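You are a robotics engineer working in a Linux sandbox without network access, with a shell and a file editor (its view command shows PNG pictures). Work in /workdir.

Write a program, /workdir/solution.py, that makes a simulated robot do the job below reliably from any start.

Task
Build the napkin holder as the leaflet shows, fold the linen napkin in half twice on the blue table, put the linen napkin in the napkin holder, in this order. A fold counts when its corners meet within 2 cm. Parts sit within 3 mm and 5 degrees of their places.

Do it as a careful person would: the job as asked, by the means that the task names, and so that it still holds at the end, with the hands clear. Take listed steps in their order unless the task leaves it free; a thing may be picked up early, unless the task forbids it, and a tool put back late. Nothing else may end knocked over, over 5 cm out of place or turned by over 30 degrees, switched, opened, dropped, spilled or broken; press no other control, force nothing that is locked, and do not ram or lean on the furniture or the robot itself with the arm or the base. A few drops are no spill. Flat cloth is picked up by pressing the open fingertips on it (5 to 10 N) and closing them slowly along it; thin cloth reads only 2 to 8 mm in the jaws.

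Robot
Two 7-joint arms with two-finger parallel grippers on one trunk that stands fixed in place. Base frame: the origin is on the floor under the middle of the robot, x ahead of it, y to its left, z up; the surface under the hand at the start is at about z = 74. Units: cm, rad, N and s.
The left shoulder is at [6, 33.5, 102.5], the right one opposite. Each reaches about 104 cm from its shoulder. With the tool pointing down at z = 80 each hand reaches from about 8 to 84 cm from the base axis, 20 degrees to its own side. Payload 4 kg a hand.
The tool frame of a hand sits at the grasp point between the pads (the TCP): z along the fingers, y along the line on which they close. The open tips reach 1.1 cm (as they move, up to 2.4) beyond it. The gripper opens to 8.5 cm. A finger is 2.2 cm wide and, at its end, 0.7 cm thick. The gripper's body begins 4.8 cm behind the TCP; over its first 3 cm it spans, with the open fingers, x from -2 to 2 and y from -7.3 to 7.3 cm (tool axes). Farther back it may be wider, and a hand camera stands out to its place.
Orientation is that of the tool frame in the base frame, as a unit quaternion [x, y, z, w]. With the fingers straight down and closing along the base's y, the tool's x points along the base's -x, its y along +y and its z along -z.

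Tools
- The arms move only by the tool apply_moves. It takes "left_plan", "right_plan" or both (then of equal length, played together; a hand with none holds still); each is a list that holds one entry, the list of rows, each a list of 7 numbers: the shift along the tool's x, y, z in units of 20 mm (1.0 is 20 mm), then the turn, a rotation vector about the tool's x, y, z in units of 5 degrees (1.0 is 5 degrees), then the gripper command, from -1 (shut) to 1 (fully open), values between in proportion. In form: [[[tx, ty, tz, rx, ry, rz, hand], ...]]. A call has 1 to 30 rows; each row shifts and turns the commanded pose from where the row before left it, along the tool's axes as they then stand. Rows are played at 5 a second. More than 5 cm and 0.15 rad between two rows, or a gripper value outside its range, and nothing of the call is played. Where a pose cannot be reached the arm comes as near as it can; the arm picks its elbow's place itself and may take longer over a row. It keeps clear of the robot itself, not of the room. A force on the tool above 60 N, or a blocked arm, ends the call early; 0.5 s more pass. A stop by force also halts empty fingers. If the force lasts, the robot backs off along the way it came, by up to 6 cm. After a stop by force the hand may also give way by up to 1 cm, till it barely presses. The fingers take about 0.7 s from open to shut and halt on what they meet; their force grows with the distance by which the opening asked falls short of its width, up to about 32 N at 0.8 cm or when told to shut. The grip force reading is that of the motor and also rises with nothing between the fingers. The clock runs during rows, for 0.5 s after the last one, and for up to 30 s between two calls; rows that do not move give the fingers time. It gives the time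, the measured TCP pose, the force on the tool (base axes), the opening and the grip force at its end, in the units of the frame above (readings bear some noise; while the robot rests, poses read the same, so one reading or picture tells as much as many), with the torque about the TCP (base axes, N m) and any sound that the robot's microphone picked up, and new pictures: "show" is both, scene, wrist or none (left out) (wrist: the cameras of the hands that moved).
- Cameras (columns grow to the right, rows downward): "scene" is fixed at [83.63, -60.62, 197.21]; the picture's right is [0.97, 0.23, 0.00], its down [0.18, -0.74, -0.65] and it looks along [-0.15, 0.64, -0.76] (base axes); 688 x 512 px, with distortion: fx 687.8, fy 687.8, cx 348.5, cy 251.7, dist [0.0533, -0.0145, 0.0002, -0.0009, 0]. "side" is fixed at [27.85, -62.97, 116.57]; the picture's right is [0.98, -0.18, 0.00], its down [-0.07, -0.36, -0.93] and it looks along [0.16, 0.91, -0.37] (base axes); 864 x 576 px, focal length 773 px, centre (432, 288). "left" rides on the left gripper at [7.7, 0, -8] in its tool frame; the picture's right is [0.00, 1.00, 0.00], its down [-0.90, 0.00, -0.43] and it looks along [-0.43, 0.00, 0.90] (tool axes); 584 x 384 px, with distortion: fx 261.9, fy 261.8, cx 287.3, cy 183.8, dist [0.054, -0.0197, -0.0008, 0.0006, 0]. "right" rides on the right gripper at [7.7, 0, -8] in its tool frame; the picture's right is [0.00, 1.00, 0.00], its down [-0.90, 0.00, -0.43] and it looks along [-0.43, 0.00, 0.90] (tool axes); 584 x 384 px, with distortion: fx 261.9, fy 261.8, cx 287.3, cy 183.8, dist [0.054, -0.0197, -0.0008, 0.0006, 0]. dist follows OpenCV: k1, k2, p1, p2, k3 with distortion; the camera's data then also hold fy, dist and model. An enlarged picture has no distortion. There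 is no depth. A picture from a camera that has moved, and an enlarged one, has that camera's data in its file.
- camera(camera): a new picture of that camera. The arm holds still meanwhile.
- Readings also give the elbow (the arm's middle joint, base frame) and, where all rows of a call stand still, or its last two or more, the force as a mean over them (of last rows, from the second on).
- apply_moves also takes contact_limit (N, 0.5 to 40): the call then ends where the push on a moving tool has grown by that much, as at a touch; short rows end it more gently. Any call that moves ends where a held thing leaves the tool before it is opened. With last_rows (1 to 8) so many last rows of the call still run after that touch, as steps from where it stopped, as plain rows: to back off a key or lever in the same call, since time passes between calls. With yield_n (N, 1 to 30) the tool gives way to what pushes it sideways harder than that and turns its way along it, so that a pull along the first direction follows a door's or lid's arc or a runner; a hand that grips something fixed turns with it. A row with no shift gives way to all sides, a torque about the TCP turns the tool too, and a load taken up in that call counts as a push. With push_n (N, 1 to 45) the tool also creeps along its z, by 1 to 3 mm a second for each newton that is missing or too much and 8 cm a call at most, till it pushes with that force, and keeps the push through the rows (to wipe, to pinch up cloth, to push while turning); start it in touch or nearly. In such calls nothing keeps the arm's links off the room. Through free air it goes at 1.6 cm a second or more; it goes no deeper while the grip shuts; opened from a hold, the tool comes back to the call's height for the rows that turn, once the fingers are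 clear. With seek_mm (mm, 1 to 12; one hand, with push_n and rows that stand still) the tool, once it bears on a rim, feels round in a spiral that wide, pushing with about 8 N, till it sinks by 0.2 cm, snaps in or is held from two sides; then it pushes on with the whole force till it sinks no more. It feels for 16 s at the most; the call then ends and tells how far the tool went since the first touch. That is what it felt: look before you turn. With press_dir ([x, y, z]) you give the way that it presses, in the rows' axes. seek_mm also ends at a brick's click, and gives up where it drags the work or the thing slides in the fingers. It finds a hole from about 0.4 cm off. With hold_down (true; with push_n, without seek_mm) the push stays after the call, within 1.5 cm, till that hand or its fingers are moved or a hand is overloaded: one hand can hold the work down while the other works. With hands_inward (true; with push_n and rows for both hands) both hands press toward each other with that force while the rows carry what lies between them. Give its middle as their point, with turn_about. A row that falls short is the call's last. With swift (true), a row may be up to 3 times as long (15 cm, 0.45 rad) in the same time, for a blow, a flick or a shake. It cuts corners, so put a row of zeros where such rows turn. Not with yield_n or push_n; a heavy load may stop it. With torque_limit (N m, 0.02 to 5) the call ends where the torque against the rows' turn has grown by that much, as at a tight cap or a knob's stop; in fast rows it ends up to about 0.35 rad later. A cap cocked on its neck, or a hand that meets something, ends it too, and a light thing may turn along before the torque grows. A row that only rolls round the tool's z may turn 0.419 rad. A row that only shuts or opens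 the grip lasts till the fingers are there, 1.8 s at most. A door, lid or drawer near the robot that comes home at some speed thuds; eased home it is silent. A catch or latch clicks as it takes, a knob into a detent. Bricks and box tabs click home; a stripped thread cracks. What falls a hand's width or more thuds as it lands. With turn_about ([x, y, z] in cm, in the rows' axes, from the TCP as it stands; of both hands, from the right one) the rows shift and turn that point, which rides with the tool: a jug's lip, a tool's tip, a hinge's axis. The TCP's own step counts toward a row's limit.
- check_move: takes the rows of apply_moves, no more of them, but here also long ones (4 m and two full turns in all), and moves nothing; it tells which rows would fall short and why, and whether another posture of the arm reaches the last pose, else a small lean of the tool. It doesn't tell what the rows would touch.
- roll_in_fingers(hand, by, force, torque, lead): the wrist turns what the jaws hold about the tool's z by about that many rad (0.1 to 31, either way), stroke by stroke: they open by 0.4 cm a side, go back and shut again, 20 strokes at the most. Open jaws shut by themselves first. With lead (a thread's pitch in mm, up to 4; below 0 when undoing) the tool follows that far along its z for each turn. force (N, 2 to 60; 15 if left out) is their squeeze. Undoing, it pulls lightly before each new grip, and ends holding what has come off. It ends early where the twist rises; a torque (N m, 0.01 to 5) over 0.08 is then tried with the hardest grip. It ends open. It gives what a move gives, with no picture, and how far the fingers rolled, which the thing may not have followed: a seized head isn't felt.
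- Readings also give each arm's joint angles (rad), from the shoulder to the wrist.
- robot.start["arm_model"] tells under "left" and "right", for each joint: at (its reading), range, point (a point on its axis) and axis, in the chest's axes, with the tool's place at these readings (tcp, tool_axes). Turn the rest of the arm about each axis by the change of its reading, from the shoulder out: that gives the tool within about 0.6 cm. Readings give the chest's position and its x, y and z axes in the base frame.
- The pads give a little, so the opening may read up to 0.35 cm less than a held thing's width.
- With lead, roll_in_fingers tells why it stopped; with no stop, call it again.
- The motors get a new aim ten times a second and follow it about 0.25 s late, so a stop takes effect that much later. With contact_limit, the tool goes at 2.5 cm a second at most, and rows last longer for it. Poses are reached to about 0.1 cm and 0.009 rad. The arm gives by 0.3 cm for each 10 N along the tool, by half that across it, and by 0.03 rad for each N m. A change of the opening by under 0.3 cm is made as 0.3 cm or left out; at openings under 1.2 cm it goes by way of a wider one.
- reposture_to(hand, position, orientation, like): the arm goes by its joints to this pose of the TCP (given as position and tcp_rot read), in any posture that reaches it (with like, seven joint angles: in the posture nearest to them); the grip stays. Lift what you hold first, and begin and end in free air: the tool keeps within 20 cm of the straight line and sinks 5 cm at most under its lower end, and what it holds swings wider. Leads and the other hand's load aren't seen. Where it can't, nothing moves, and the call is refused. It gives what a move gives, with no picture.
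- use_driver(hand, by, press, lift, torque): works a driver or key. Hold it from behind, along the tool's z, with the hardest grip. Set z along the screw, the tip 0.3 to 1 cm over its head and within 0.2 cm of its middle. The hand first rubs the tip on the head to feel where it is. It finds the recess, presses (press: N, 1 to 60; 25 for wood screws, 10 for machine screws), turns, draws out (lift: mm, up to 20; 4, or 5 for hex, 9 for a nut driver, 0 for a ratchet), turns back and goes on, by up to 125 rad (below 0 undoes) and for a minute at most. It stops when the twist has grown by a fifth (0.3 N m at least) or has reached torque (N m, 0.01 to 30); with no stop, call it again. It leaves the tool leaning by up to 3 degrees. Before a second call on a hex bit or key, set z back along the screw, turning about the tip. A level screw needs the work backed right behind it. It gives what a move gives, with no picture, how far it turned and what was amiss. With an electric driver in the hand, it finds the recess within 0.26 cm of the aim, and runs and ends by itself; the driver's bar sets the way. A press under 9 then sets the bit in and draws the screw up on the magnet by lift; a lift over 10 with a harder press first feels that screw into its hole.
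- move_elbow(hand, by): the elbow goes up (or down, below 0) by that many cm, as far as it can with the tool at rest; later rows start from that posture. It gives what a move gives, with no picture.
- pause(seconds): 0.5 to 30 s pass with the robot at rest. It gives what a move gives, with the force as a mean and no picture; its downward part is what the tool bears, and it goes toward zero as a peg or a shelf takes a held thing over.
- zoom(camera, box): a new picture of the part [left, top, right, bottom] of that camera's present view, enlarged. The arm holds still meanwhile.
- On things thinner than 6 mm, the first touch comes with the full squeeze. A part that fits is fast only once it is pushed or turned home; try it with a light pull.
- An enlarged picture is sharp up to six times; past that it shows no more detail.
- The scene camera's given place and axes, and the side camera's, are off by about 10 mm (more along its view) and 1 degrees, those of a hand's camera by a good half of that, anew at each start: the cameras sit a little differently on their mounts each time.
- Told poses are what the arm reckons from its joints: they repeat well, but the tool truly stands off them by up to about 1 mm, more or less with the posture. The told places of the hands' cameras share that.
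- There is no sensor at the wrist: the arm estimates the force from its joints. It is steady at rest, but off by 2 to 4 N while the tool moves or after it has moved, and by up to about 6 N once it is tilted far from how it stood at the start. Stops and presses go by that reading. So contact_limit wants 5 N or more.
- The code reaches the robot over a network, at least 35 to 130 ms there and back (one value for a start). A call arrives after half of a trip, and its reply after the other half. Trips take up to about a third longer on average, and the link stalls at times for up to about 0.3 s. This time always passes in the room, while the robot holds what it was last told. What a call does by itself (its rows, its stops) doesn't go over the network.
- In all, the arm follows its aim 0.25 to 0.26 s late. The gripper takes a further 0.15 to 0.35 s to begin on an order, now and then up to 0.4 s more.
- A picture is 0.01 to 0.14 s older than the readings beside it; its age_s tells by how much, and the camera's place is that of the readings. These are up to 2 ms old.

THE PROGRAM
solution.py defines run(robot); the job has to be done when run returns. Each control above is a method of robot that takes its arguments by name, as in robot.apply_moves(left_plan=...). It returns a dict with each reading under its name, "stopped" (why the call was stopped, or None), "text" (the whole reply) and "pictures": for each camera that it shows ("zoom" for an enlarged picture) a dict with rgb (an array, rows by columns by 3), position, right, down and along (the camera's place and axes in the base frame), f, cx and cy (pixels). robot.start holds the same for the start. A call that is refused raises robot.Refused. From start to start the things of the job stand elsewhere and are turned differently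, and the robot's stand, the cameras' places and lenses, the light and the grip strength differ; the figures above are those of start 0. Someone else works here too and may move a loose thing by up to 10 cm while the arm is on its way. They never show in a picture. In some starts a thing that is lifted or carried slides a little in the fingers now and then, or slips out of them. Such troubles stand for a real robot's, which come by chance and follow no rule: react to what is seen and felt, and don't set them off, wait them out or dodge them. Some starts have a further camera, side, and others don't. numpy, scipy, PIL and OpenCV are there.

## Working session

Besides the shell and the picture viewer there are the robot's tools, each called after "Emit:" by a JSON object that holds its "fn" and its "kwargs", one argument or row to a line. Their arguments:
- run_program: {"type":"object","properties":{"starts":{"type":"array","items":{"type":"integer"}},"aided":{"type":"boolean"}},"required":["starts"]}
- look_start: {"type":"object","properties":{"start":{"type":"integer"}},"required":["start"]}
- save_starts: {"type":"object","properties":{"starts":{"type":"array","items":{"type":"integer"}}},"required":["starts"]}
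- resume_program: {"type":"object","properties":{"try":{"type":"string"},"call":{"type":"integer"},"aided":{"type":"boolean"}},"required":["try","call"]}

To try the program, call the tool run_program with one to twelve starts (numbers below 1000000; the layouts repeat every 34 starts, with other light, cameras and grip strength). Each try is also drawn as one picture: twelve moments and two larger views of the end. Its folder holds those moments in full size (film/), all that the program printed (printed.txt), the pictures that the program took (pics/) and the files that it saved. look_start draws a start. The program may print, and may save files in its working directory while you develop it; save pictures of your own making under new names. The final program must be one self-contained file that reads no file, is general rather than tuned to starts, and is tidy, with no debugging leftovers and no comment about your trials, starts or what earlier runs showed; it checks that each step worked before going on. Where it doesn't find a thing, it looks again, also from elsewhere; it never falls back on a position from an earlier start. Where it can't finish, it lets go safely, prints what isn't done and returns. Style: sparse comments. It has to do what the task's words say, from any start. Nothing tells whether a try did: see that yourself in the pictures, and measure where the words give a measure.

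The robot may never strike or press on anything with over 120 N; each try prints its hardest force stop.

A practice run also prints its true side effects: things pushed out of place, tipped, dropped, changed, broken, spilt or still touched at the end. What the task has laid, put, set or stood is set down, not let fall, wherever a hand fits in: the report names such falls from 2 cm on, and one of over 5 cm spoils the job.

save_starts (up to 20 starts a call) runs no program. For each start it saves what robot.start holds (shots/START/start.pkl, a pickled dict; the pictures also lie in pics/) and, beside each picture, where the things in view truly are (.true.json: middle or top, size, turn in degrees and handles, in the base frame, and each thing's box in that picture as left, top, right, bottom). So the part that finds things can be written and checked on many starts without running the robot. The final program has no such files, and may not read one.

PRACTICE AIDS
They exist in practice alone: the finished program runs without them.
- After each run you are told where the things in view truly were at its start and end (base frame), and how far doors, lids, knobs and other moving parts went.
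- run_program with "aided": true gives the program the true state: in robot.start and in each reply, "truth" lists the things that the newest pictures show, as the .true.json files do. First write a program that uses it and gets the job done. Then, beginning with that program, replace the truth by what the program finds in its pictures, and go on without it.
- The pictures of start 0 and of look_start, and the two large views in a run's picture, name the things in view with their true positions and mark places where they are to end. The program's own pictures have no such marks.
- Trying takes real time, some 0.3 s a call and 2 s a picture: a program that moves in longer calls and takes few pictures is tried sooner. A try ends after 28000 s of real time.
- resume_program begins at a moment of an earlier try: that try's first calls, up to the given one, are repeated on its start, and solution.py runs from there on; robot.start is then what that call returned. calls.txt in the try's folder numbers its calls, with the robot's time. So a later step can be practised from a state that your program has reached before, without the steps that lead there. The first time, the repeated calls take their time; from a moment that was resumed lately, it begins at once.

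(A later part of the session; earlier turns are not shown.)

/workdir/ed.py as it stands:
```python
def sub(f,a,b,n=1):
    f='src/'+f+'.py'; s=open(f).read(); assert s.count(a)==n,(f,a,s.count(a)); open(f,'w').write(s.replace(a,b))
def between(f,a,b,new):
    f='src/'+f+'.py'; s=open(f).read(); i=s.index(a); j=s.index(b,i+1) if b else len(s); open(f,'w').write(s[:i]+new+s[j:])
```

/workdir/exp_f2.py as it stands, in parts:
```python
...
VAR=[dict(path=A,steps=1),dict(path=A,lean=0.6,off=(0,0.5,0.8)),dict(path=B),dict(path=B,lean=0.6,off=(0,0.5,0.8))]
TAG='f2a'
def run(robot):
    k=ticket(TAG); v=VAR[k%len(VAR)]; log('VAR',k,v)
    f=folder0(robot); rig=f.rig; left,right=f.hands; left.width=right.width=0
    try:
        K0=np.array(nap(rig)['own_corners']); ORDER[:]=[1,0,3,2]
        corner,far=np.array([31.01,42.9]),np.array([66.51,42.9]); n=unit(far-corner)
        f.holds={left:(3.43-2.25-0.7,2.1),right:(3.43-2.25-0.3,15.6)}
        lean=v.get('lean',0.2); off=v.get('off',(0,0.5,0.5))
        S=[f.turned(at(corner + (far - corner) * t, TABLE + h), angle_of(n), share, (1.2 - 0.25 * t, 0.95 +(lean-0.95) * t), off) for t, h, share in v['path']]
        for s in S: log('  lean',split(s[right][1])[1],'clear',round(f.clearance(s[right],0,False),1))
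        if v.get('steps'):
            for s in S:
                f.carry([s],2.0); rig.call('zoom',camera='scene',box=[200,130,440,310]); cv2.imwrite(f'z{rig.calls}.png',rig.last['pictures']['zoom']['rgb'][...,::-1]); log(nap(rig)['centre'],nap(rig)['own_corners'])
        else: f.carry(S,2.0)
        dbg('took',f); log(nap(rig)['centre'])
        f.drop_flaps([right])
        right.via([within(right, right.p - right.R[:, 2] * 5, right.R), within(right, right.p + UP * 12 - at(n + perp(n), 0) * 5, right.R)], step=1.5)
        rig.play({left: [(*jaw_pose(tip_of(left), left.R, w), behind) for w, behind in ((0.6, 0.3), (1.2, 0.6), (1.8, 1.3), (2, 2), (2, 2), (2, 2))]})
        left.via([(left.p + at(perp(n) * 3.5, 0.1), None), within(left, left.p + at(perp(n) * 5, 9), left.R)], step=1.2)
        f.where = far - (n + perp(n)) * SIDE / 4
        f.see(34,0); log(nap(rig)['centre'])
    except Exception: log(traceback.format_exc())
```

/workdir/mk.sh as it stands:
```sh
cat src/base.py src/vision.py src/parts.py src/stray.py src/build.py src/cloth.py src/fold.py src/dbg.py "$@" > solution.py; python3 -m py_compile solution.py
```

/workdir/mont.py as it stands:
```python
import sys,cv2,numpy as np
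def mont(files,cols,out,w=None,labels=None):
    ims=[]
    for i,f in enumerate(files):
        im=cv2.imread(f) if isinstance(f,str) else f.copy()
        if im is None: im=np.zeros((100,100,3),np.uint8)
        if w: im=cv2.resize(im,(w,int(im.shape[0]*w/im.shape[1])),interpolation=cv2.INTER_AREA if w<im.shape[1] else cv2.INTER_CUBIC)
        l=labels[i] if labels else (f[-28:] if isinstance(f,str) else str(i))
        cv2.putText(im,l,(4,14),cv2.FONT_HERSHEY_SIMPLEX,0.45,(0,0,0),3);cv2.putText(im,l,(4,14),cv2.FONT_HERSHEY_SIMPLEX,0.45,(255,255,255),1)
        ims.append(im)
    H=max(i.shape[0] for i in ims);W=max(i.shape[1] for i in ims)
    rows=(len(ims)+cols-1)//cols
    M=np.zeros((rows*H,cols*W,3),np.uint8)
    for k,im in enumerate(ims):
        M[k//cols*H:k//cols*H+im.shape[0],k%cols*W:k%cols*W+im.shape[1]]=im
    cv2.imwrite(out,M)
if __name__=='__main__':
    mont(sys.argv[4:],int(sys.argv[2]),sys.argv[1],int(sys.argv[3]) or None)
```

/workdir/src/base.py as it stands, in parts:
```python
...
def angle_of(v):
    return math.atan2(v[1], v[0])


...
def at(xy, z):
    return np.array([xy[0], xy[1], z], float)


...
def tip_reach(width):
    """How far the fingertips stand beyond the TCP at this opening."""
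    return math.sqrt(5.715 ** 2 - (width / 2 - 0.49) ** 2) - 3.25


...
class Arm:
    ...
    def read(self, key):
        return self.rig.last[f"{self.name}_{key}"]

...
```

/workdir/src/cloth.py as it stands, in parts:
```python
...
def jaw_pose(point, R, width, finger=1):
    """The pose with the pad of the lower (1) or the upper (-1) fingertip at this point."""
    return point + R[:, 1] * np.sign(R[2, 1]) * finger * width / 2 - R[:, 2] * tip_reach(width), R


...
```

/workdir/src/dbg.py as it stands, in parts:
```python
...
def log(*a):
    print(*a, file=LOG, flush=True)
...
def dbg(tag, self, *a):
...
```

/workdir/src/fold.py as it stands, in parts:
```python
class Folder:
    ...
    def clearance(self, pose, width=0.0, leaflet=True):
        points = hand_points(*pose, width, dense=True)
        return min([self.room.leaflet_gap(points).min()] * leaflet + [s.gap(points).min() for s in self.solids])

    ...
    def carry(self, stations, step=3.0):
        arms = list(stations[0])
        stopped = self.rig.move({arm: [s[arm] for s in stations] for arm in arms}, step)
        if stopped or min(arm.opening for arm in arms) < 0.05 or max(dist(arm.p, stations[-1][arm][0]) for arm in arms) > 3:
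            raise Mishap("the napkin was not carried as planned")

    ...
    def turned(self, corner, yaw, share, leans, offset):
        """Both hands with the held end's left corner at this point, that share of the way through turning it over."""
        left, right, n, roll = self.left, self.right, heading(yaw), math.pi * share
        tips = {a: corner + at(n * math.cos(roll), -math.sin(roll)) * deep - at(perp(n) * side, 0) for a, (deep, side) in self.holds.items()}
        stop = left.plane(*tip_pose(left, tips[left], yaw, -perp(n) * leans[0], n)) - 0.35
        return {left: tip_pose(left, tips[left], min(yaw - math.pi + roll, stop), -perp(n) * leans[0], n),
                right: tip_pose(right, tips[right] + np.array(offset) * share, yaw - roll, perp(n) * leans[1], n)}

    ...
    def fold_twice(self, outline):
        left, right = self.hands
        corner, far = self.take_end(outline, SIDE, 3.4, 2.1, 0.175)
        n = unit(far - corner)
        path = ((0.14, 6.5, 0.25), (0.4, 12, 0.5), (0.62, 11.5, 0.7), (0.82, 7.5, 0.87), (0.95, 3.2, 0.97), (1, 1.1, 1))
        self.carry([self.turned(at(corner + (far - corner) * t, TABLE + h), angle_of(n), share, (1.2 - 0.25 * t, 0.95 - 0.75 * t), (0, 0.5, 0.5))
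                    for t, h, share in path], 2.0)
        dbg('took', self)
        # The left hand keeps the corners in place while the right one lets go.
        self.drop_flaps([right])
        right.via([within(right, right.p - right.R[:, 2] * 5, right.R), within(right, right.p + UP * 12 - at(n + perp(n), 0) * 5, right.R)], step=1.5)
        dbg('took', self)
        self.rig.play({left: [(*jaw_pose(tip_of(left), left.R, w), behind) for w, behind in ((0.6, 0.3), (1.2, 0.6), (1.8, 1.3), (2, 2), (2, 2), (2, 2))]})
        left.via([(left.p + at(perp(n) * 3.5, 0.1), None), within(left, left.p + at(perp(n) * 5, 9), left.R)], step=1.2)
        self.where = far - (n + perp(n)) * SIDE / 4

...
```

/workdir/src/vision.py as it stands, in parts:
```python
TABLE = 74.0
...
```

```bash
cd /workdir; python3 mont.py v/a.png 3 520 runs/066_start113/z{2,4,6,8,10,12}.png
```

```text
(no output)
```

View /workdir/v/a.png

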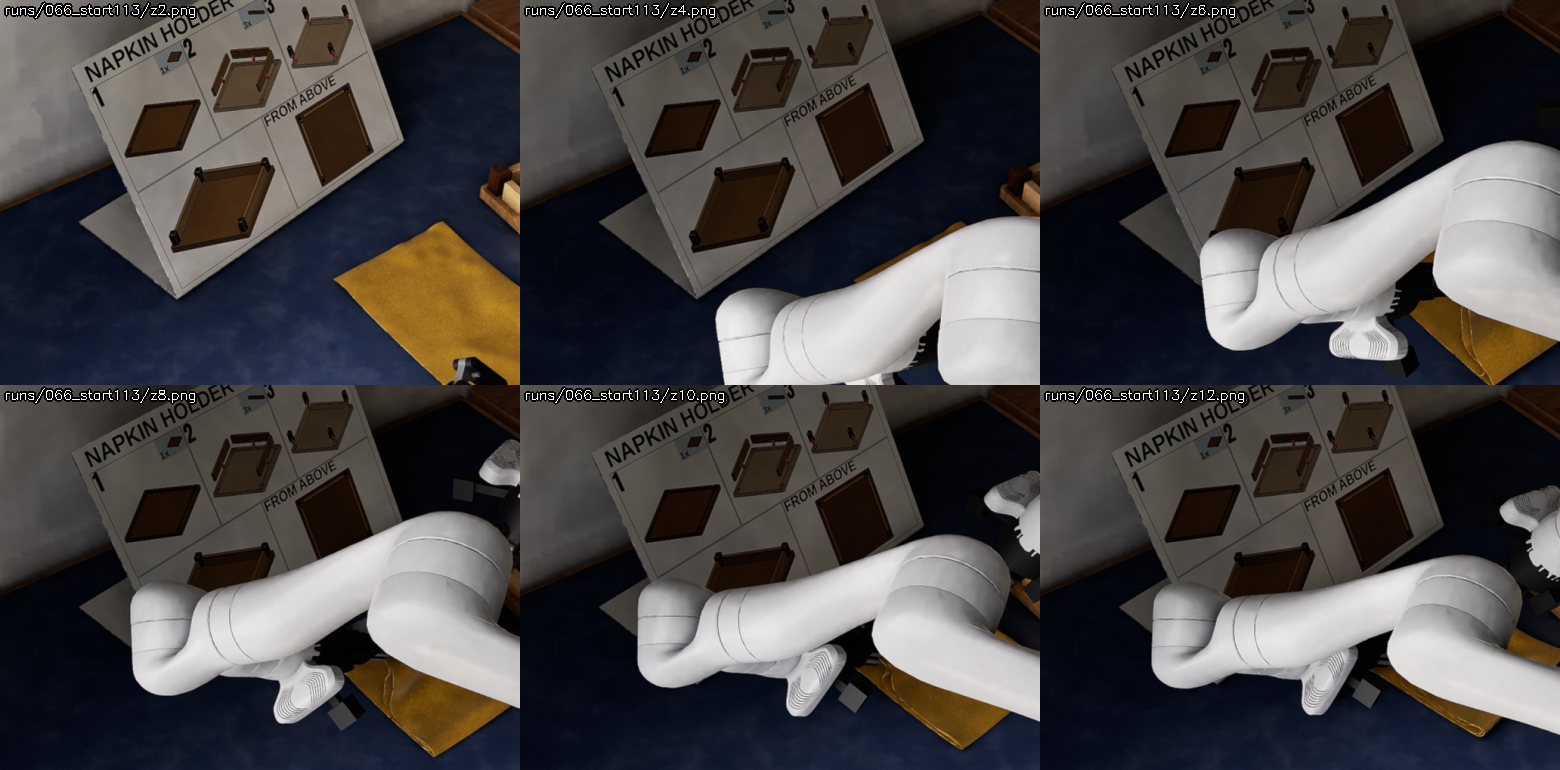

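Emit:
{"fn": "resume_program", "kwargs": {
  "try": "065_start113",
  "call": 265,
  "aided": true
}}

```text
start 113: the program ran to its end; ended at 477 s after 9 calls; force stops 0; side effects: none; picture: runs/067_start113/film.png
truly, at the start (base frame, cm): napkin holder middle [54.1, 8.8, 74.9], turned -109.0 degrees; corner post middle [64.4, 29.9, 76.4], turned -43.0 degrees; corner post middle [52.3, 29.5, 76.4], turned -153.0 degrees; corner post middle [71.2, 39.2, 76.4], turned 159.0 degrees; corner post middle [51.0, 42.6, 76.4], turned 15.0 degrees; side slat middle [44.8, 44.3, 75.8], turned -104.0 degrees; side slat middle [61.4, 46.7, 75.8], turned 77.0 degrees; side slat middle [58.0, 62.2, 75.8], turned -2.0 degrees; linen napkin middle [54.7, 76.0, 76.0], its own corners [[56.5, 72.1, 74.1], [63.3, 69.0, 74.9], [61.3, 79.0, 76.3], [41.0, 79.4, 74.1]], 22% lying open; blue table top [68.5, 49.0, 74.0], turned 180.0 degrees; napkin holder top [54.1, 8.8, 75.8], turned -109.0 degrees
truly, at the end (base frame, cm): napkin holder middle [53.1, 5.2, 74.9], turned -94.0 degrees; corner post middle [41.9, 18.4, 77.0], turned -4.0 degrees; corner post middle [66.2, 16.3, 77.2], turned 176.0 degrees; corner post middle [64.3, -7.9, 77.0], turned 176.0 degrees; corner post middle [40.0, -6.0, 77.0], turned -4.0 degrees; side slat middle [65.3, 4.3, 76.7], turned -95.0 degrees; side slat middle [54.0, 17.4, 76.7], turned 176.0 degrees; side slat middle [52.1, -6.9, 76.7], turned -4.0 degrees; linen napkin middle [58.6, 34.5, 74.3], its own corners [[67.0, 43.0, 74.8], [66.1, 43.0, 74.4], [67.2, 43.1, 74.1], [66.3, 43.0, 74.1]], 26% lying open; blue table top [68.5, 49.0, 74.0], turned 180.0 degrees; napkin holder top [53.1, 5.2, 75.8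], turned -94.0 degrees; leaflet middle [88.3, 41.3, 87.3], turned -80.0 degrees
```

```bash
cd /workdir; d=$(ls -td runs/*|head -1); echo $d; cat $d/log.txt | cut -c1-250
```

```text
runs/067_start113
VAR 1 {'path': ((0.14, 6.5, 0.25), (0.4, 12, 0.5), (0.62, 11.5, 0.7), (0.82, 7.5, 0.87), (0.95, 3.2, 0.97), (1, 1.1, 1)), 'lean': 0.6, 'off': (0, 0.5, 0.8)}
  lean [0.  0.9] clear 5.0
  lean [0.   0.81] clear 8.7
  lean [0.   0.73] clear 8.6
  lean [0.   0.66] clear 5.1
  lean [0.06 0.62] clear 1.8
  lean [0.14 0.6 ] clear 0.7
[461s c2 v0] took w 0.21 0.21 tips [66.03 40.73 74.97] [65.53 27.8  75.74] K [[65.3,42.3,76.1],[66.6,42.4,76.2],[66.3,42.9,74.1],[67.2,43.1,74.1]] top 77.4
[58.5, 34.4, 74.4]
[477s c9 v1] seen area 0.263 M [58.55 33.88] a 0.01 size 18.64 18.61 hidden 0 F2 max 1.1 x [-0.5  0.4 -0.3  0.6] y [-0.  -0.  -0.   0.1] z [74.4 74.8 74.1 74.1] top 76.0
[58.6, 34.5, 74.3]
```

```bash
cd /workdir; cat src/vision.py
```

```text
TABLE = 74.0
BASE, SLAT, POST = np.array([27.8, 27.8, 1.8]), np.array([21.2, 1.2, 3.6]), np.array([2.0, 2.0, 4.8])
BASE_TOP, SOCKET, CHAMFER, LEAFLET, RIM = TABLE + 1.8, 12.2, 0.1, 42.5, 0.65


class View:
    """One picture with its camera; fix is the camera's mounting error (shift, turn) in its own axes."""

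    def __init__(self, pic, fix, opening, cast=0.0):
        self.rgb = np.asarray(pic["rgb"])
        self.told = np.array(pic["position"], float), Rot.from_matrix(np.array([pic[k] for k in ("right", "down", "along")], float).T).as_matrix()
        self.K = np.array([[pic["f"], 0, pic["cx"] - 0.5], [0, pic.get("fy", pic["f"]), pic["cy"] - 0.5], [0, 0, 1]])
        self.lens = np.array(pic.get("dist", np.zeros(5)), float)
        self.mount(fix)
        img = cv2.GaussianBlur(self.rgb.astype(np.float32), (0, 0), 0.7)
        r, g, b = cv2.split(img)
        self.light = r + g + b
        self.shade = np.sqrt(self.light)
        self.tint = r - b
        self.warm = (r - b) / (r + b + 12) - np.interp(self.light, (420, 660), (cast, 0)).astype(np.float32)
        self.colour = np.sqrt(img)
        # Sun bleaches the blue top to white, so bright pixels must be truly warm to count as a thing.
        self.thing = np.clip((self.warm - np.interp(self.light, (420, 660), (-0.08, 0.015))) / np.interp(self.light, (420, 700), (0.06, 0.02)), -1, 1).astype(np.float32)
        self.free = np.ones(r.shape, np.float32)
        self.hide_hand(opening)

    def colour_cast(self):
        """How much warmer than in plain light the blue top looks."""
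        warm, seen = Grid((36, 0), (62, 70), 0.5).seen(self, self.warm, TABLE)
        return float(np.clip(np.percentile(warm[seen], 22) + 0.27, 0, 0.15)) if seen.any() else 0.0

    def mount(self, fix):
        self.pos = self.told[0] + self.told[1] @ fix[:3]
        self.axes = self.told[1] @ Rot.from_rotvec(fix[3:]).as_matrix()

    def pixels(self, X):
        z = np.maximum(X[..., 2], 1e-3)
        x, y = np.clip(X[..., 0] / z, -1.5, 1.5), np.clip(X[..., 1] / z, -1.5, 1.5)
        k1, k2, p1, p2, k3 = self.lens
        s = x * x + y * y
        radial = 1 + s * (k1 + s * (k2 + s * k3))
        u = x * radial + 2 * p1 * x * y + p2 * (s + 2 * x * x)
        v = y * radial + p1 * (s + 2 * y * y) + 2 * p2 * x * y
        return np.stack([u * self.K[0, 0] + self.K[0, 2], v * self.K[1, 1] + self.K[1, 2]], -1)

    def project(self, P):
        return self.pixels((np.asarray(P, float) - self.pos) @ self.axes)

    def rays(self, uv):
        n = cv2.undistortPoints(np.asarray(uv, float).reshape(-1, 1, 2), self.K, self.lens).reshape(-1, 2)
        return np.c_[n, np.ones(len(n))] @ self.axes.T

    def ground(self, uv, z):
        d = self.rays(uv)
        return self.pos + d * ((z - self.pos[2]) / np.minimum(d[:, 2], -1e-3))[:, None]

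    def hide_hand(self, opening):
        """Masks the fingers and their links, which the hand's own camera always sees."""
        to_camera = np.array([[0, 1, 0], [-0.903, 0, -0.43], [-0.43, 0, 0.903]])
        y, tip = opening / 2, tip_reach(opening)
        for side in (1, -1):
            for box in ([(1.3, y - 0.25, tip + 0.3), (1.3, y + 1.0, tip + 0.3), (1.4, y - 0.3, tip - 4), (1.4, y + 1.5, tip - 4)],
                        [(1.7, y - 0.1, tip - 3.4), (1.7, y + 2.0, tip - 3.2), (2.2, y + 3.6, tip - 4.6), (2.2, 8.0, -7.0), (2.2, 0.3, -7.5)]):
                pts = np.array([(s * a, side * b, c) for a, b, c in box for s in (1, -1)])
                uv = self.project(self.told[0] + (pts - [7.7, 0, -8]) @ to_camera.T @ self.told[1].T)
                cv2.fillConvexPoly(self.free, cv2.convexHull(uv.astype(np.int32)), 0)
        self.free = cv2.erode(self.free, np.ones((13, 13), np.uint8))

    def covers(self, box, uv, margin=3):
        hull = cv2.convexHull(self.project(box.corners()).astype(np.float32))
        return np.array([cv2.pointPolygonTest(hull, (float(u), float(v)), True) > -margin for u, v in uv])

    def sample(self, image, uv, outside=0.0):
        uv = np.asarray(uv, np.float32)
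        grid = uv if uv.ndim == 3 else uv.reshape(-1, 1, 2)
        out = cv2.remap(image, grid[..., 0], grid[..., 1], cv2.INTER_LINEAR, borderValue=outside)
        return out.reshape(uv.shape[:-1] + image.shape[2:])


class Grid:
    """A level map of the table: rows run along x, columns along y."""

    def __init__(self, lo, hi, cell):
        self.lo, self.cell = np.array(lo, float), cell
        self.xy = np.stack(np.meshgrid(np.arange(lo[0], hi[0], cell), np.arange(lo[1], hi[1], cell), indexing="ij"), -1)

    def seen(self, view, image, z):
        """The image laid on the plane z, and where the view covers it."""
        uv = view.project(np.dstack([self.xy, np.full(self.xy.shape[:2], z)]))
        return view.sample(image, uv), view.sample(view.free, uv) > 0.99

    def index(self, xy):
        return (np.asarray(xy, float)[..., :2] - self.lo) / self.cell

    def value(self, image, xy, outside=0.0):
        ij = np.moveaxis(self.index(xy), -1, 0)
        return ndimage.map_coordinates(image.astype(np.float32), ij.reshape(2, -1), order=1, cval=outside).reshape(ij.shape[1:])

    def fill(self, polygon, grow=0.0):
        mask = np.zeros(self.xy.shape[:2], np.uint8)
        cv2.fillPoly(mask, [np.round(self.index(polygon)[:, ::-1] * 16).astype(np.int32)], 1, shift=4)
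        return self.grown(mask > 0, grow) if grow else mask > 0

    def depth(self, mask):
        return cv2.distanceTransform(mask.astype(np.uint8), cv2.DIST_L2, 5) * self.cell

    def grown(self, mask, by):
        return self.depth(~mask) <= by if by > 0 else self.depth(mask) > -by
```

View /workdir/runs/067_start113/film.png

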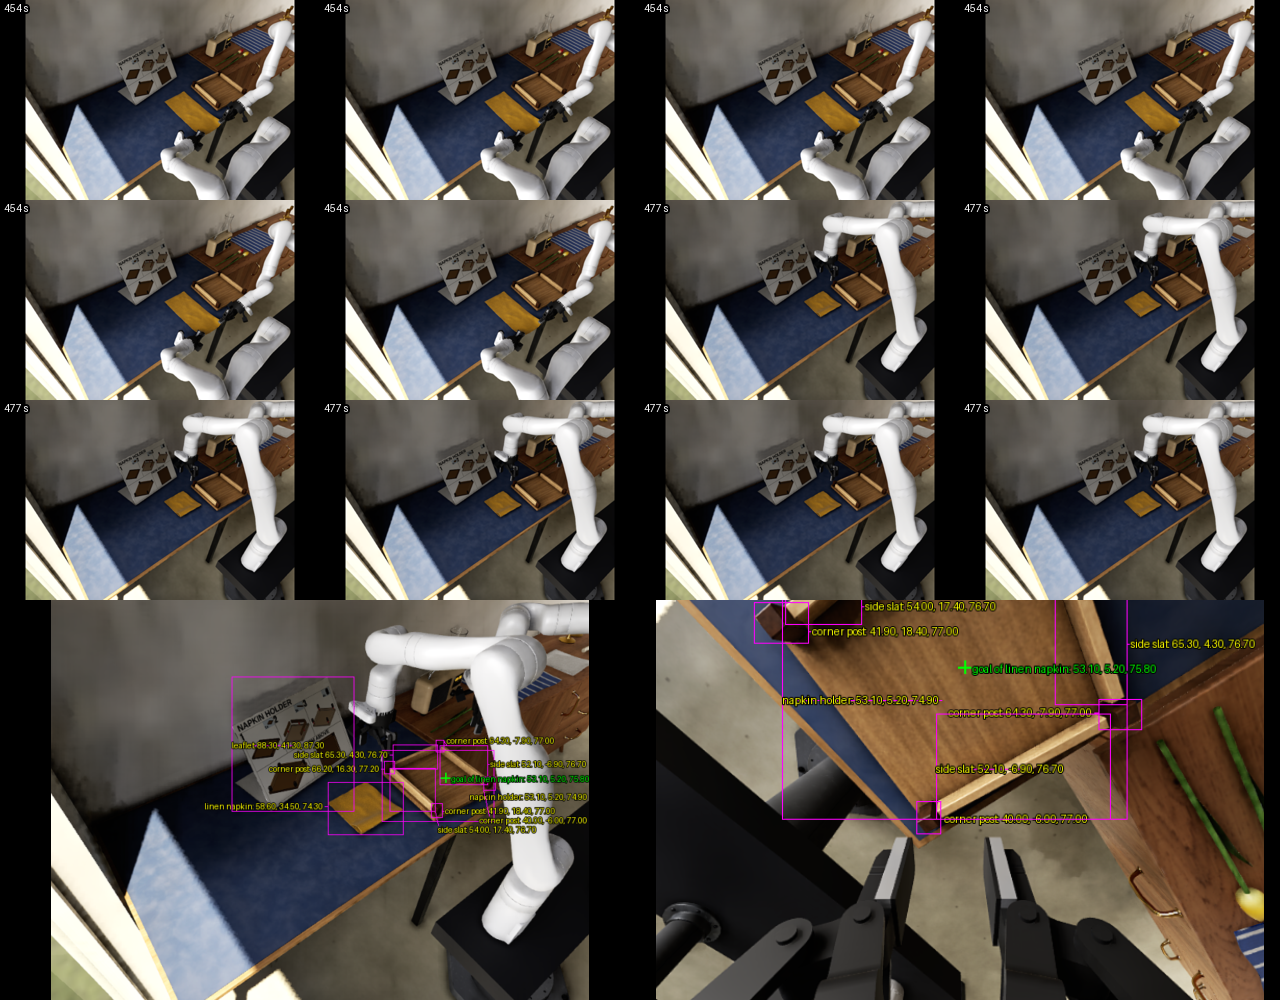

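```bash
cd /workdir; python3 - <<'E'
s=open('exp_f2.py').read()
import re
s=re.sub(r"VAR=\[.*\]\n","VAR=[dict(path=A,lean=0.6,off=(0,0.5,2.2)),dict(path=A,lean=0.4,off=(0,0.5,1.7)),dict(path=A,lean=0.2,off=(0,0.5,2.2))]\n",s).replace("TAG='f2a'","TAG='f2b'")
s=s.replace("        if v.get('steps')","        log('  open clear',f.clearance(jaw_pose(S[-1][right][0]+S[-1][right][1][:,2]*tip_reach(0),S[-1][right][1],1.9,-1),3.2,False))\n        if v.get('steps')")
open('exp_f2.py','w').write(s)
E
sh mk.sh exp_f2.py; grep -n "def hand_points" -A22 src/*.py | cut -d- -f3- 
```

```text
src/build.py:6:def hand_points(p, R, width, dense=False):
    """Points on the fingers, the gripper's body, the camera and the wrist."""
    y, tip = width / 2, tip_reach(width)
    half = [(x, y + dy, tip - dz) for x in (-1.1, 0, 1.1) for dy, dz in ((0, 0), (0.7, 0), (0.9, 1.5), (1.2, 3.2))]
    half += [(x, b, z) for x in (-2, 2) for b, z in ((y + 3.6, tip - 5), (6.3 + width / 8.5, -5.5), (6.3 + width / 8.5, -7.8))]
    half += [(10.5, 3, -7), (10.5, 3, -12), (5, 3, -6.5)] + [(x, b, z) for x, b in ((6, 0), (4, 4), (0, 6), (-4, 4), (-6, 0)) for z in (-14, -22)]
    if dense:
        half += [(x, b, z) for x in (-2, 2) for b in (1, 2.5, 4, 5.5) for z in (-4, -5.5, -7, -8.5)]
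        half += [(x, b, z) for x, b in ((-4, 0), (-3.5, 2), (-2.5, 4)) for z in np.arange(-18, -9, 1.5)]
    return p + np.array(half + [(x, -b, z) for x, b, z in half]) @ R.T


class Builder:
    """Puts the slats and posts into the base with the left hand."""

    def __init__(self, rig):
        self.rig, self.arm = rig, rig.left
        self.base = self.room = self.held = self.origin = self.open = None
        self.loose, self.filled, self.uncovered = [], [], False
        self.chance = np.random.default_rng(0)

    def free_sockets(self, size):
        return [s for s in (GROOVES if size is SLAT else HOLES) if s not in self.filled]
```

Emit:
{"fn": "resume_program", "kwargs": {
  "try": "065_start113",
  "call": 265,
  "aided": true
}}

```text
start 113: the program ran to its end; ended at 478 s after 9 calls; force stops 0; side effects: none; picture: runs/068_start113/film.png
truly, at the start (base frame, cm): napkin holder middle [54.1, 8.8, 74.9], turned -109.0 degrees; corner post middle [64.4, 29.9, 76.4], turned -43.0 degrees; corner post middle [52.3, 29.5, 76.4], turned -153.0 degrees; corner post middle [71.2, 39.2, 76.4], turned 159.0 degrees; corner post middle [51.0, 42.6, 76.4], turned 15.0 degrees; side slat middle [44.8, 44.3, 75.8], turned -104.0 degrees; side slat middle [61.4, 46.7, 75.8], turned 77.0 degrees; side slat middle [58.0, 62.2, 75.8], turned -2.0 degrees; linen napkin middle [54.7, 76.0, 76.0], its own corners [[56.5, 72.1, 74.1], [63.3, 69.0, 74.9], [61.3, 79.0, 76.3], [41.0, 79.4, 74.1]], 22% lying open; blue table top [68.5, 49.0, 74.0], turned 180.0 degrees; napkin holder top [54.1, 8.8, 75.8], turned -109.0 degrees
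truly, at the end (base frame, cm): napkin holder middle [53.1, 5.2, 74.9], turned -94.0 degrees; corner post middle [41.9, 18.4, 77.0], turned -4.0 degrees; corner post middle [66.2, 16.5, 77.0], turned 176.0 degrees; corner post middle [64.3, -7.9, 77.0], turned 176.0 degrees; corner post middle [40.0, -6.0, 77.0], turned -4.0 degrees; side slat middle [65.3, 4.3, 76.7], turned -95.0 degrees; side slat middle [54.0, 17.4, 76.7], turned 176.0 degrees; side slat middle [52.1, -6.9, 76.7], turned -4.0 degrees; linen napkin middle [58.6, 34.3, 74.3], its own corners [[67.1, 42.9, 74.9], [66.2, 42.9, 74.4], [67.0, 43.2, 74.1], [66.0, 43.0, 74.1]], 27% lying open; blue table top [68.5, 49.0, 74.0], turned 180.0 degrees; napkin holder top [53.1, 5.2, 75.8], turned -94.0 degrees; leaflet middle [88.3, 41.3, 87.3], turned -80.0 degrees
```

Emit:
{"fn": "resume_program", "kwargs": {
  "try": "065_start113",
  "call": 265,
  "aided": true
}}

```text
start 113: the program ran to its end; ended at 477 s after 9 calls; force stops 0; side effects: none; picture: runs/069_start113/film.png
truly, at the start (base frame, cm): napkin holder middle [54.1, 8.8, 74.9], turned -109.0 degrees; corner post middle [64.4, 29.9, 76.4], turned -43.0 degrees; corner post middle [52.3, 29.5, 76.4], turned -153.0 degrees; corner post middle [71.2, 39.2, 76.4], turned 159.0 degrees; corner post middle [51.0, 42.6, 76.4], turned 15.0 degrees; side slat middle [44.8, 44.3, 75.8], turned -104.0 degrees; side slat middle [61.4, 46.7, 75.8], turned 77.0 degrees; side slat middle [58.0, 62.2, 75.8], turned -2.0 degrees; linen napkin middle [54.7, 76.0, 76.0], its own corners [[56.5, 72.1, 74.1], [63.3, 69.0, 74.9], [61.3, 79.0, 76.3], [41.0, 79.4, 74.1]], 22% lying open; blue table top [68.5, 49.0, 74.0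], turned 180.0 degrees; napkin holder top [54.1, 8.8, 75.8], turned -109.0 degrees
truly, at the end (base frame, cm): napkin holder middle [53.1, 5.2, 74.9], turned -94.0 degrees; corner post middle [41.9, 18.4, 77.0], turned -4.0 degrees; corner post middle [66.2, 16.5, 77.0], turned 176.0 degrees; corner post middle [64.3, -7.9, 77.0], turned 176.0 degrees; corner post middle [40.0, -6.0, 77.0], turned -4.0 degrees; side slat middle [65.3, 4.3, 76.7], turned -95.0 degrees; side slat middle [54.0, 17.4, 76.7], turned 176.0 degrees; side slat middle [52.1, -6.9, 76.7], turned -4.0 degrees; linen napkin middle [58.8, 34.4, 74.3], its own corners [[67.3, 42.9, 74.8], [66.2, 43.0, 74.5], [66.9, 43.4, 74.1], [66.0, 43.2, 74.1]], 26% lying open; blue table top [68.5, 49.0, 74.0], turned 180.0 degrees; napkin holder top [53.1, 5.2, 75.8], turned -94.0 degrees; leaflet middle [88.3, 41.3, 87.3], turned -80.0 degrees
```

Emit:
{"fn": "resume_program", "kwargs": {
  "try": "065_start113",
  "call": 265,
  "aided": true
}}

```text
start 113: the program ran to its end; ended at 478 s after 10 calls; force stops 0; side effects: none; picture: runs/070_start113/film.png
truly, at the start (base frame, cm): napkin holder middle [54.1, 8.8, 74.9], turned -109.0 degrees; corner post middle [64.4, 29.9, 76.4], turned -43.0 degrees; corner post middle [52.3, 29.5, 76.4], turned -153.0 degrees; corner post middle [71.2, 39.2, 76.4], turned 159.0 degrees; corner post middle [51.0, 42.6, 76.4], turned 15.0 degrees; side slat middle [44.8, 44.3, 75.8], turned -104.0 degrees; side slat middle [61.4, 46.7, 75.8], turned 77.0 degrees; side slat middle [58.0, 62.2, 75.8], turned -2.0 degrees; linen napkin middle [54.7, 76.0, 76.0], its own corners [[56.5, 72.1, 74.1], [63.3, 69.0, 74.9], [61.3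, 79.0, 76.3], [41.0, 79.4, 74.1]], 22% lying open; blue table top [68.5, 49.0, 74.0], turned 180.0 degrees; napkin holder top [54.1, 8.8, 75.8], turned -109.0 degrees
truly, at the end (base frame, cm): napkin holder middle [53.1, 5.2, 74.9], turned -94.0 degrees; corner post middle [41.9, 18.4, 77.0], turned -4.0 degrees; corner post middle [66.2, 16.5, 77.0], turned 176.0 degrees; corner post middle [64.3, -7.9, 77.0], turned 176.0 degrees; corner post middle [40.0, -6.0, 77.0], turned -4.0 degrees; side slat middle [65.3, 4.3, 76.7], turned -95.0 degrees; side slat middle [54.0, 17.4, 76.7], turned 176.0 degrees; side slat middle [52.1, -6.9, 76.7], turned -4.0 degrees; linen napkin middle [59.0, 34.2, 74.3], its own corners [[67.3, 42.9, 74.8], [66.2, 43.0, 74.5], [66.7, 43.5, 74.1], [65.8, 43.3, 74.1]], 26% lying open; blue table top [68.5, 49.0, 74.0], turned 180.0 degrees; napkin holder top [53.1, 5.2, 75.8], turned -94.0 degrees; leaflet middle [88.3, 41.3, 87.3], turned -80.0 degrees
```

```bash
cd /workdir; for d in $(ls -td runs/*|head -3|sort); do echo $d; cat $d/log.txt | cut -c1-250 | tail -7; done; python3 mont.py v/a.png 3 584 runs/06[6789]_start113/v001.png runs/070_start113/v001.png
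```

```text
runs/068_start113
  lean [0.08 0.62] clear 3.1
  lean [0.14 0.6 ] clear 1.3
  open clear 0.35612228968454085
[461s c2 v0] took w 0.21 0.21 tips [66.08 40.71 74.98] [65.6  27.84 77.23] K [[65.3,42.3,76.0],[66.7,42.3,76.2],[66.1,43.0,74.1],[67.0,43.1,74.1]] top 78.9
[58.6, 34.3, 74.5]
[477s c9 v1] seen area 0.263 M [58.65 33.81] a 0.04 size 18.65 18.62 hidden 0 F2 max 1.4 x [-0.4  0.5 -0.6  0.4] y [-0.1 -0.1  0.   0.2] z [74.4 74.9 74.1 74.1] top 75.9
[58.6, 34.3, 74.3]
runs/069_start113
  lean [0.22 0.43] clear 4.3
  lean [0.3 0.4] clear 2.9
  open clear 1.8485263411164432
[461s c2 v0] took w 0.21 0.21 tips [66.01 40.7  74.95] [65.58 27.9  76.69] K [[65.3,42.2,76.0],[66.6,42.3,76.2],[66.1,43.0,74.1],[67.0,43.2,74.1]] top 78.6
[58.7, 34.3, 74.5]
[477s c9 v1] seen area 0.264 M [58.81 33.81] a 0.04 size 18.65 18.65 hidden 0 F2 max 1.5 x [-0.4  0.7 -0.6  0.3] y [-0.1 -0.2  0.1  0.3] z [74.5 74.8 74.1 74.1] top 75.9
[58.8, 34.4, 74.3]
runs/070_start113
  lean [0.42 0.24] clear 5.7
  lean [0.52 0.2 ] clear 4.3
  open clear 3.4405540715185476
[462s c3 v0] took w 0.21 0.21 tips [66.   40.58 75.05] [65.57 27.89 77.31] K [[65.3,42.2,76.1],[66.7,42.2,76.3],[65.9,43.1,74.1],[66.8,43.3,74.1]] top 79.2
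[58.8, 34.1, 74.5]
[478s c10 v1] seen area 0.267 M [59.04 33.59] a 0.08 size 18.72 18.78 hidden 0 F2 max 1.7 x [-0.3  0.8 -0.7  0.2] y [-0.2 -0.3  0.1  0.3] z [74.5 74.8 74.1 74.1] top 75.8
[59.0, 34.2, 74.3]
```

View /workdir/v/a.png

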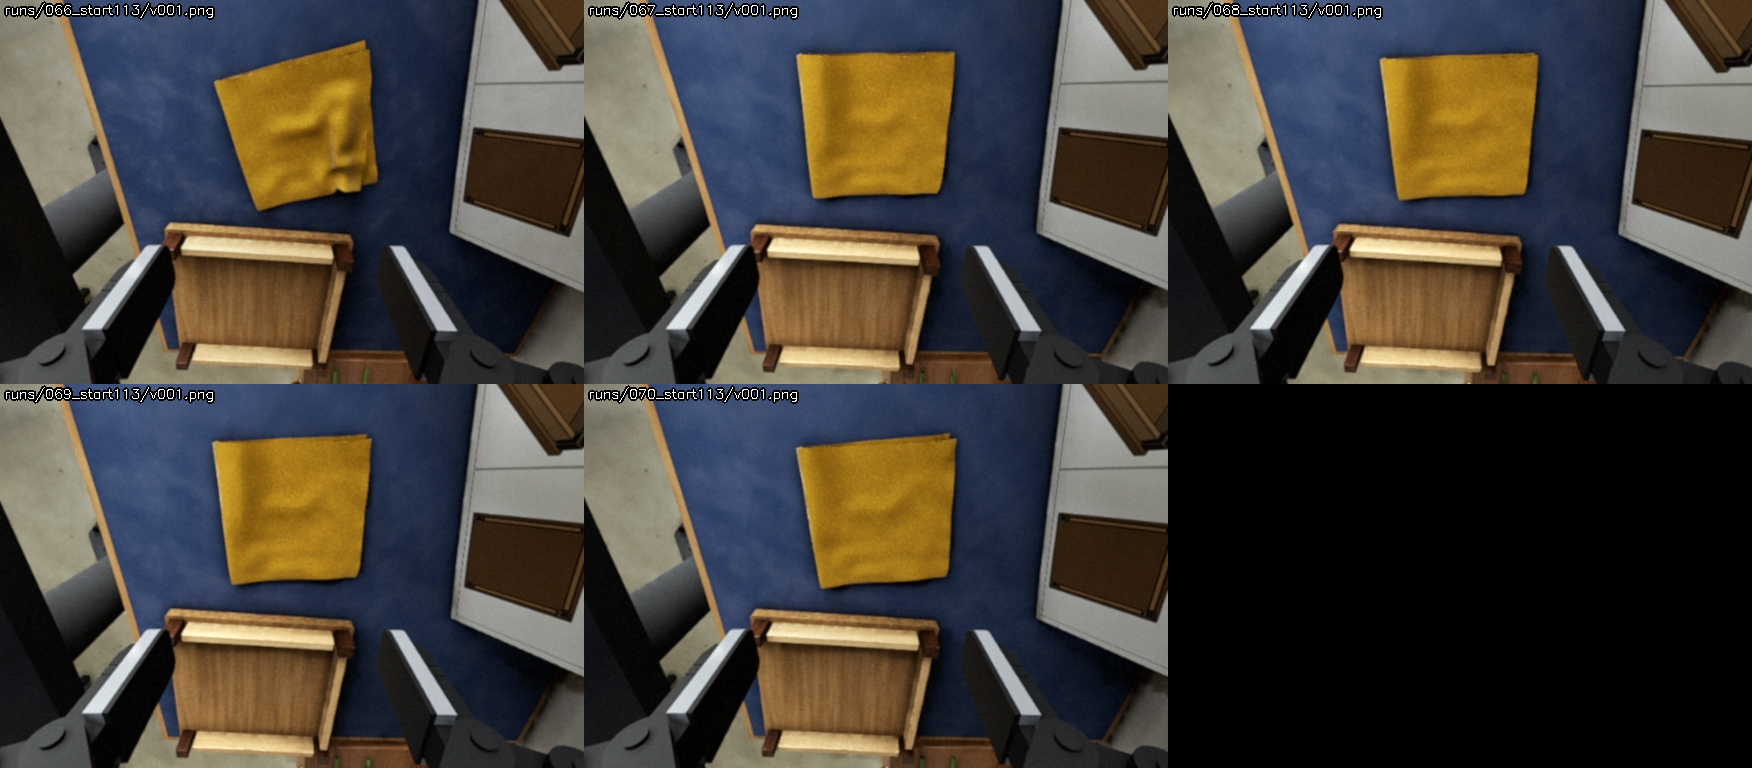

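```bash
cd /workdir; cat > e3.py <<'E'
from ed import *
sub('fold','''        path = ((0.14, 6.5, 0.25), (0.4, 12, 0.5), (0.62, 11.5, 0.7), (0.82, 7.5, 0.87), (0.95, 3.2, 0.97), (1, 1.1, 1))
        self.carry([self.turned(at(corner + (far - corner) * t, TABLE + h), angle_of(n), share, (1.2 - 0.25 * t, 0.95 - 0.75 * t), (0, 0.5, 0.5))
                    for t, h, share in path], 2.0)
''','''        path = ((0.14, 6.5, 0.25), (0.4, 12, 0.5), (0.62, 11.5, 0.7), (0.82, 7.5, 0.87), (0.95, 3.2, 0.97), (1, 1.1, 1))
        # The right hand stays a little high and leans as far as the holder allows, so that it does not drag the lower half.
        for lean in (0.6, 0.5, 0.4, 0.3, 0.2):
            stations = [self.turned(at(corner + (far - corner) * t, TABLE + h), angle_of(n), share, (1.2 - 0.25 * t, 0.95 + (lean - 0.95) * t), (0, 0.5, 1.7))
                        for t, h, share in path]
            if min(self.clearance(station[right], 5.5, False) for station in stations[-3:]) > 1.5:
                break
        dbg('lean', self, lean)
        self.carry(stations, 2.0)
''')
E
python3 e3.py; for s in 137 144 106 111 113; do echo == $s; grep -E "mishap|STOP|pinched|middles|seen|round|taut|got|hung|combed" runs/065_start$s/log.txt | sed 's/  */ /g; s/K \[\[.*\]\] //; s/hidden 0//' | cut -c1-170 | grep -B3 -E "mishap" ; done
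```

```text
== 137
[492s c268 v56] round 0
[506s c272 v56] pinched l [65.11 54.61 74.16] lean 0.00 F 7.7 w 0.12
 STOP stopped in row 13 (left hand): the held thing left the tool; the commanded pose is now the measured one
[510s c274 v56] mishap the napkin was not carried as planned w 0.0 4.04
--
[692s c344 v70] combed w 0.2 0.2 F1 near [-0.4 0.7 0. ] far [0. 0.4 0.1] z [74.1 74.1 74.1 74.2]
[699s c346 v71] hung w 0.24 0.2 F1 near [0.7 0.6 0.7] far [0.7 0.8 0.1] z [80.2 79.5 79.9 80. ]
[714s c351 v72] seen area 0.516 M [54.96 33.46] a 0.02 size 36.83 18.50  F1 near [0.9 0.4 0. ] far [0.9 0. 0. ] z [74.1 74.1 74.1 74.1]
[714s c351 v72] mishap the first fold is not even w 8.48 2.08
--
[811s c397 v82] round 1
[830s c401 v82] pinched r [39.56 28.56 74.1 ] lean 0.02 F 7.6 w 0.12 l [41.19 60.64 74.11] lean 0.00 F 8.3 w 0.16
 STOP stopped in row 13 (right hand): the held thing left the tool; the commanded pose is now the measured one
[842s c405 v82] mishap the napkin was not carried as planned w 0.16 0.0
== 144
[566s c307 v63] combed w 0.2 0.2 F1 near [-0.2 0.4 0.3] far [-2.3 2.5 0. ] z [74.4 74.1 74.9 74.9]
[575s c309 v64] hung w 0.2 0.2 F1 near [0.5 1.6 0.4] far [ 2.5 -0.4 -1.3] z [80.4 80. 81.7 80.4]
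[590s c314 v65] seen area 0.510 M [49.61 35.37] a 0.01 size 36.90 18.26  F1 near [0.7 0.5 0.2] far [2.8 2.3 0.1] z [74.3 74.1 74.8 74.9]
[590s c314 v65] mishap the first fold is not even w 8.52 2.08
--
[786s c400 v81] combed w 0.2 0.2 F1 near [-0.7 0.4 0.1] far [-1.3 2.2 0.4] z [74.2 74.1 74.5 74.9]
[792s c402 v82] hung w 0.2 0.2 F1 near [0.6 1.2 0.2] far [ 2.2 -0.5 -1.2] z [80. 79.8 81.7 80.5]
[806s c407 v83] seen area 0.509 M [49.88 35.25] a 0.02 size 36.99 18.19  F1 near [0.6 0.8 0. ] far [2.1 1.6 0.1] z [74.1 74.1 74.5 74.6]
[806s c407 v83] mishap the first fold is not even w 8.52 2.08
== 106
[352s c204 v37] seen area 0.443 M [59.74 53.27] a -0.04 size 25.07 32.47 hidden 74 pairs 10.5 16.2 max 33.0 top 79.7
[367s c208 v37] pinched l [49.44 48.33 74.12] lean 0.00 F 7.0 w 0.64
 STOP stopped in row 2 (left hand): the held thing left the tool; the commanded pose is now the measured one
[368s c209 v37] mishap the napkin was not carried as planned w 0.0 0.2
[382s c218 v40] seen area 0.474 M [59.64 48.86] a 0.01 size 24.66 40.48  pairs 10.0 15.4 max 35.0 top 77.3
[382s c218 v40] round 0
[396s c222 v40] pinched l [66.21 36.7 74.17] lean 0.00 F 7.9 w 0.0
[396s c222 v40] mishap a pinch came up empty w 0.0 8.53
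== 111
[255s c168 v30] seen area 0.238 M [51.04 88.54] a 0.02 size 23.80 16.23  pairs 7.4 8.3 max 25.5 top 80.0
[255s c168 v30] round 0
[270s c172 v30] pinched l [44.24 85.77 74.14] lean 0.00 F 7.8 w 0.0
[270s c172 v30] mishap a pinch came up empty w 0.0 8.51
--
[358s c213 v39] pinched l [56.95 54.65 74.15] lean 0.00 F 8.3 w 0.32
[368s c216 v39] taut False 32.5 [-1.6 -3.8 0.5]
 STOP stopped in row 15 (right hand): the held thing left the tool; the commanded pose is now the measured one
[376s c218 v39] mishap the napkin was not carried as planned w 0.32 0.08
== 113
[348s c221 v47] pinched r [49.8 30.91 74.36] lean 0.24 F 7.7 w 0.08 l [52.85 58.38 74.11] lean 0.00 F 7.9 w 0.17
[355s c224 v47] taut False 33.1 [ 0.5 0.3 -0.2]
 STOP stopped in row 15 (right hand): the held thing left the tool; the commanded pose is now the measured one
[364s c226 v47] mishap the napkin was not carried as planned w 0.17 0.0
```

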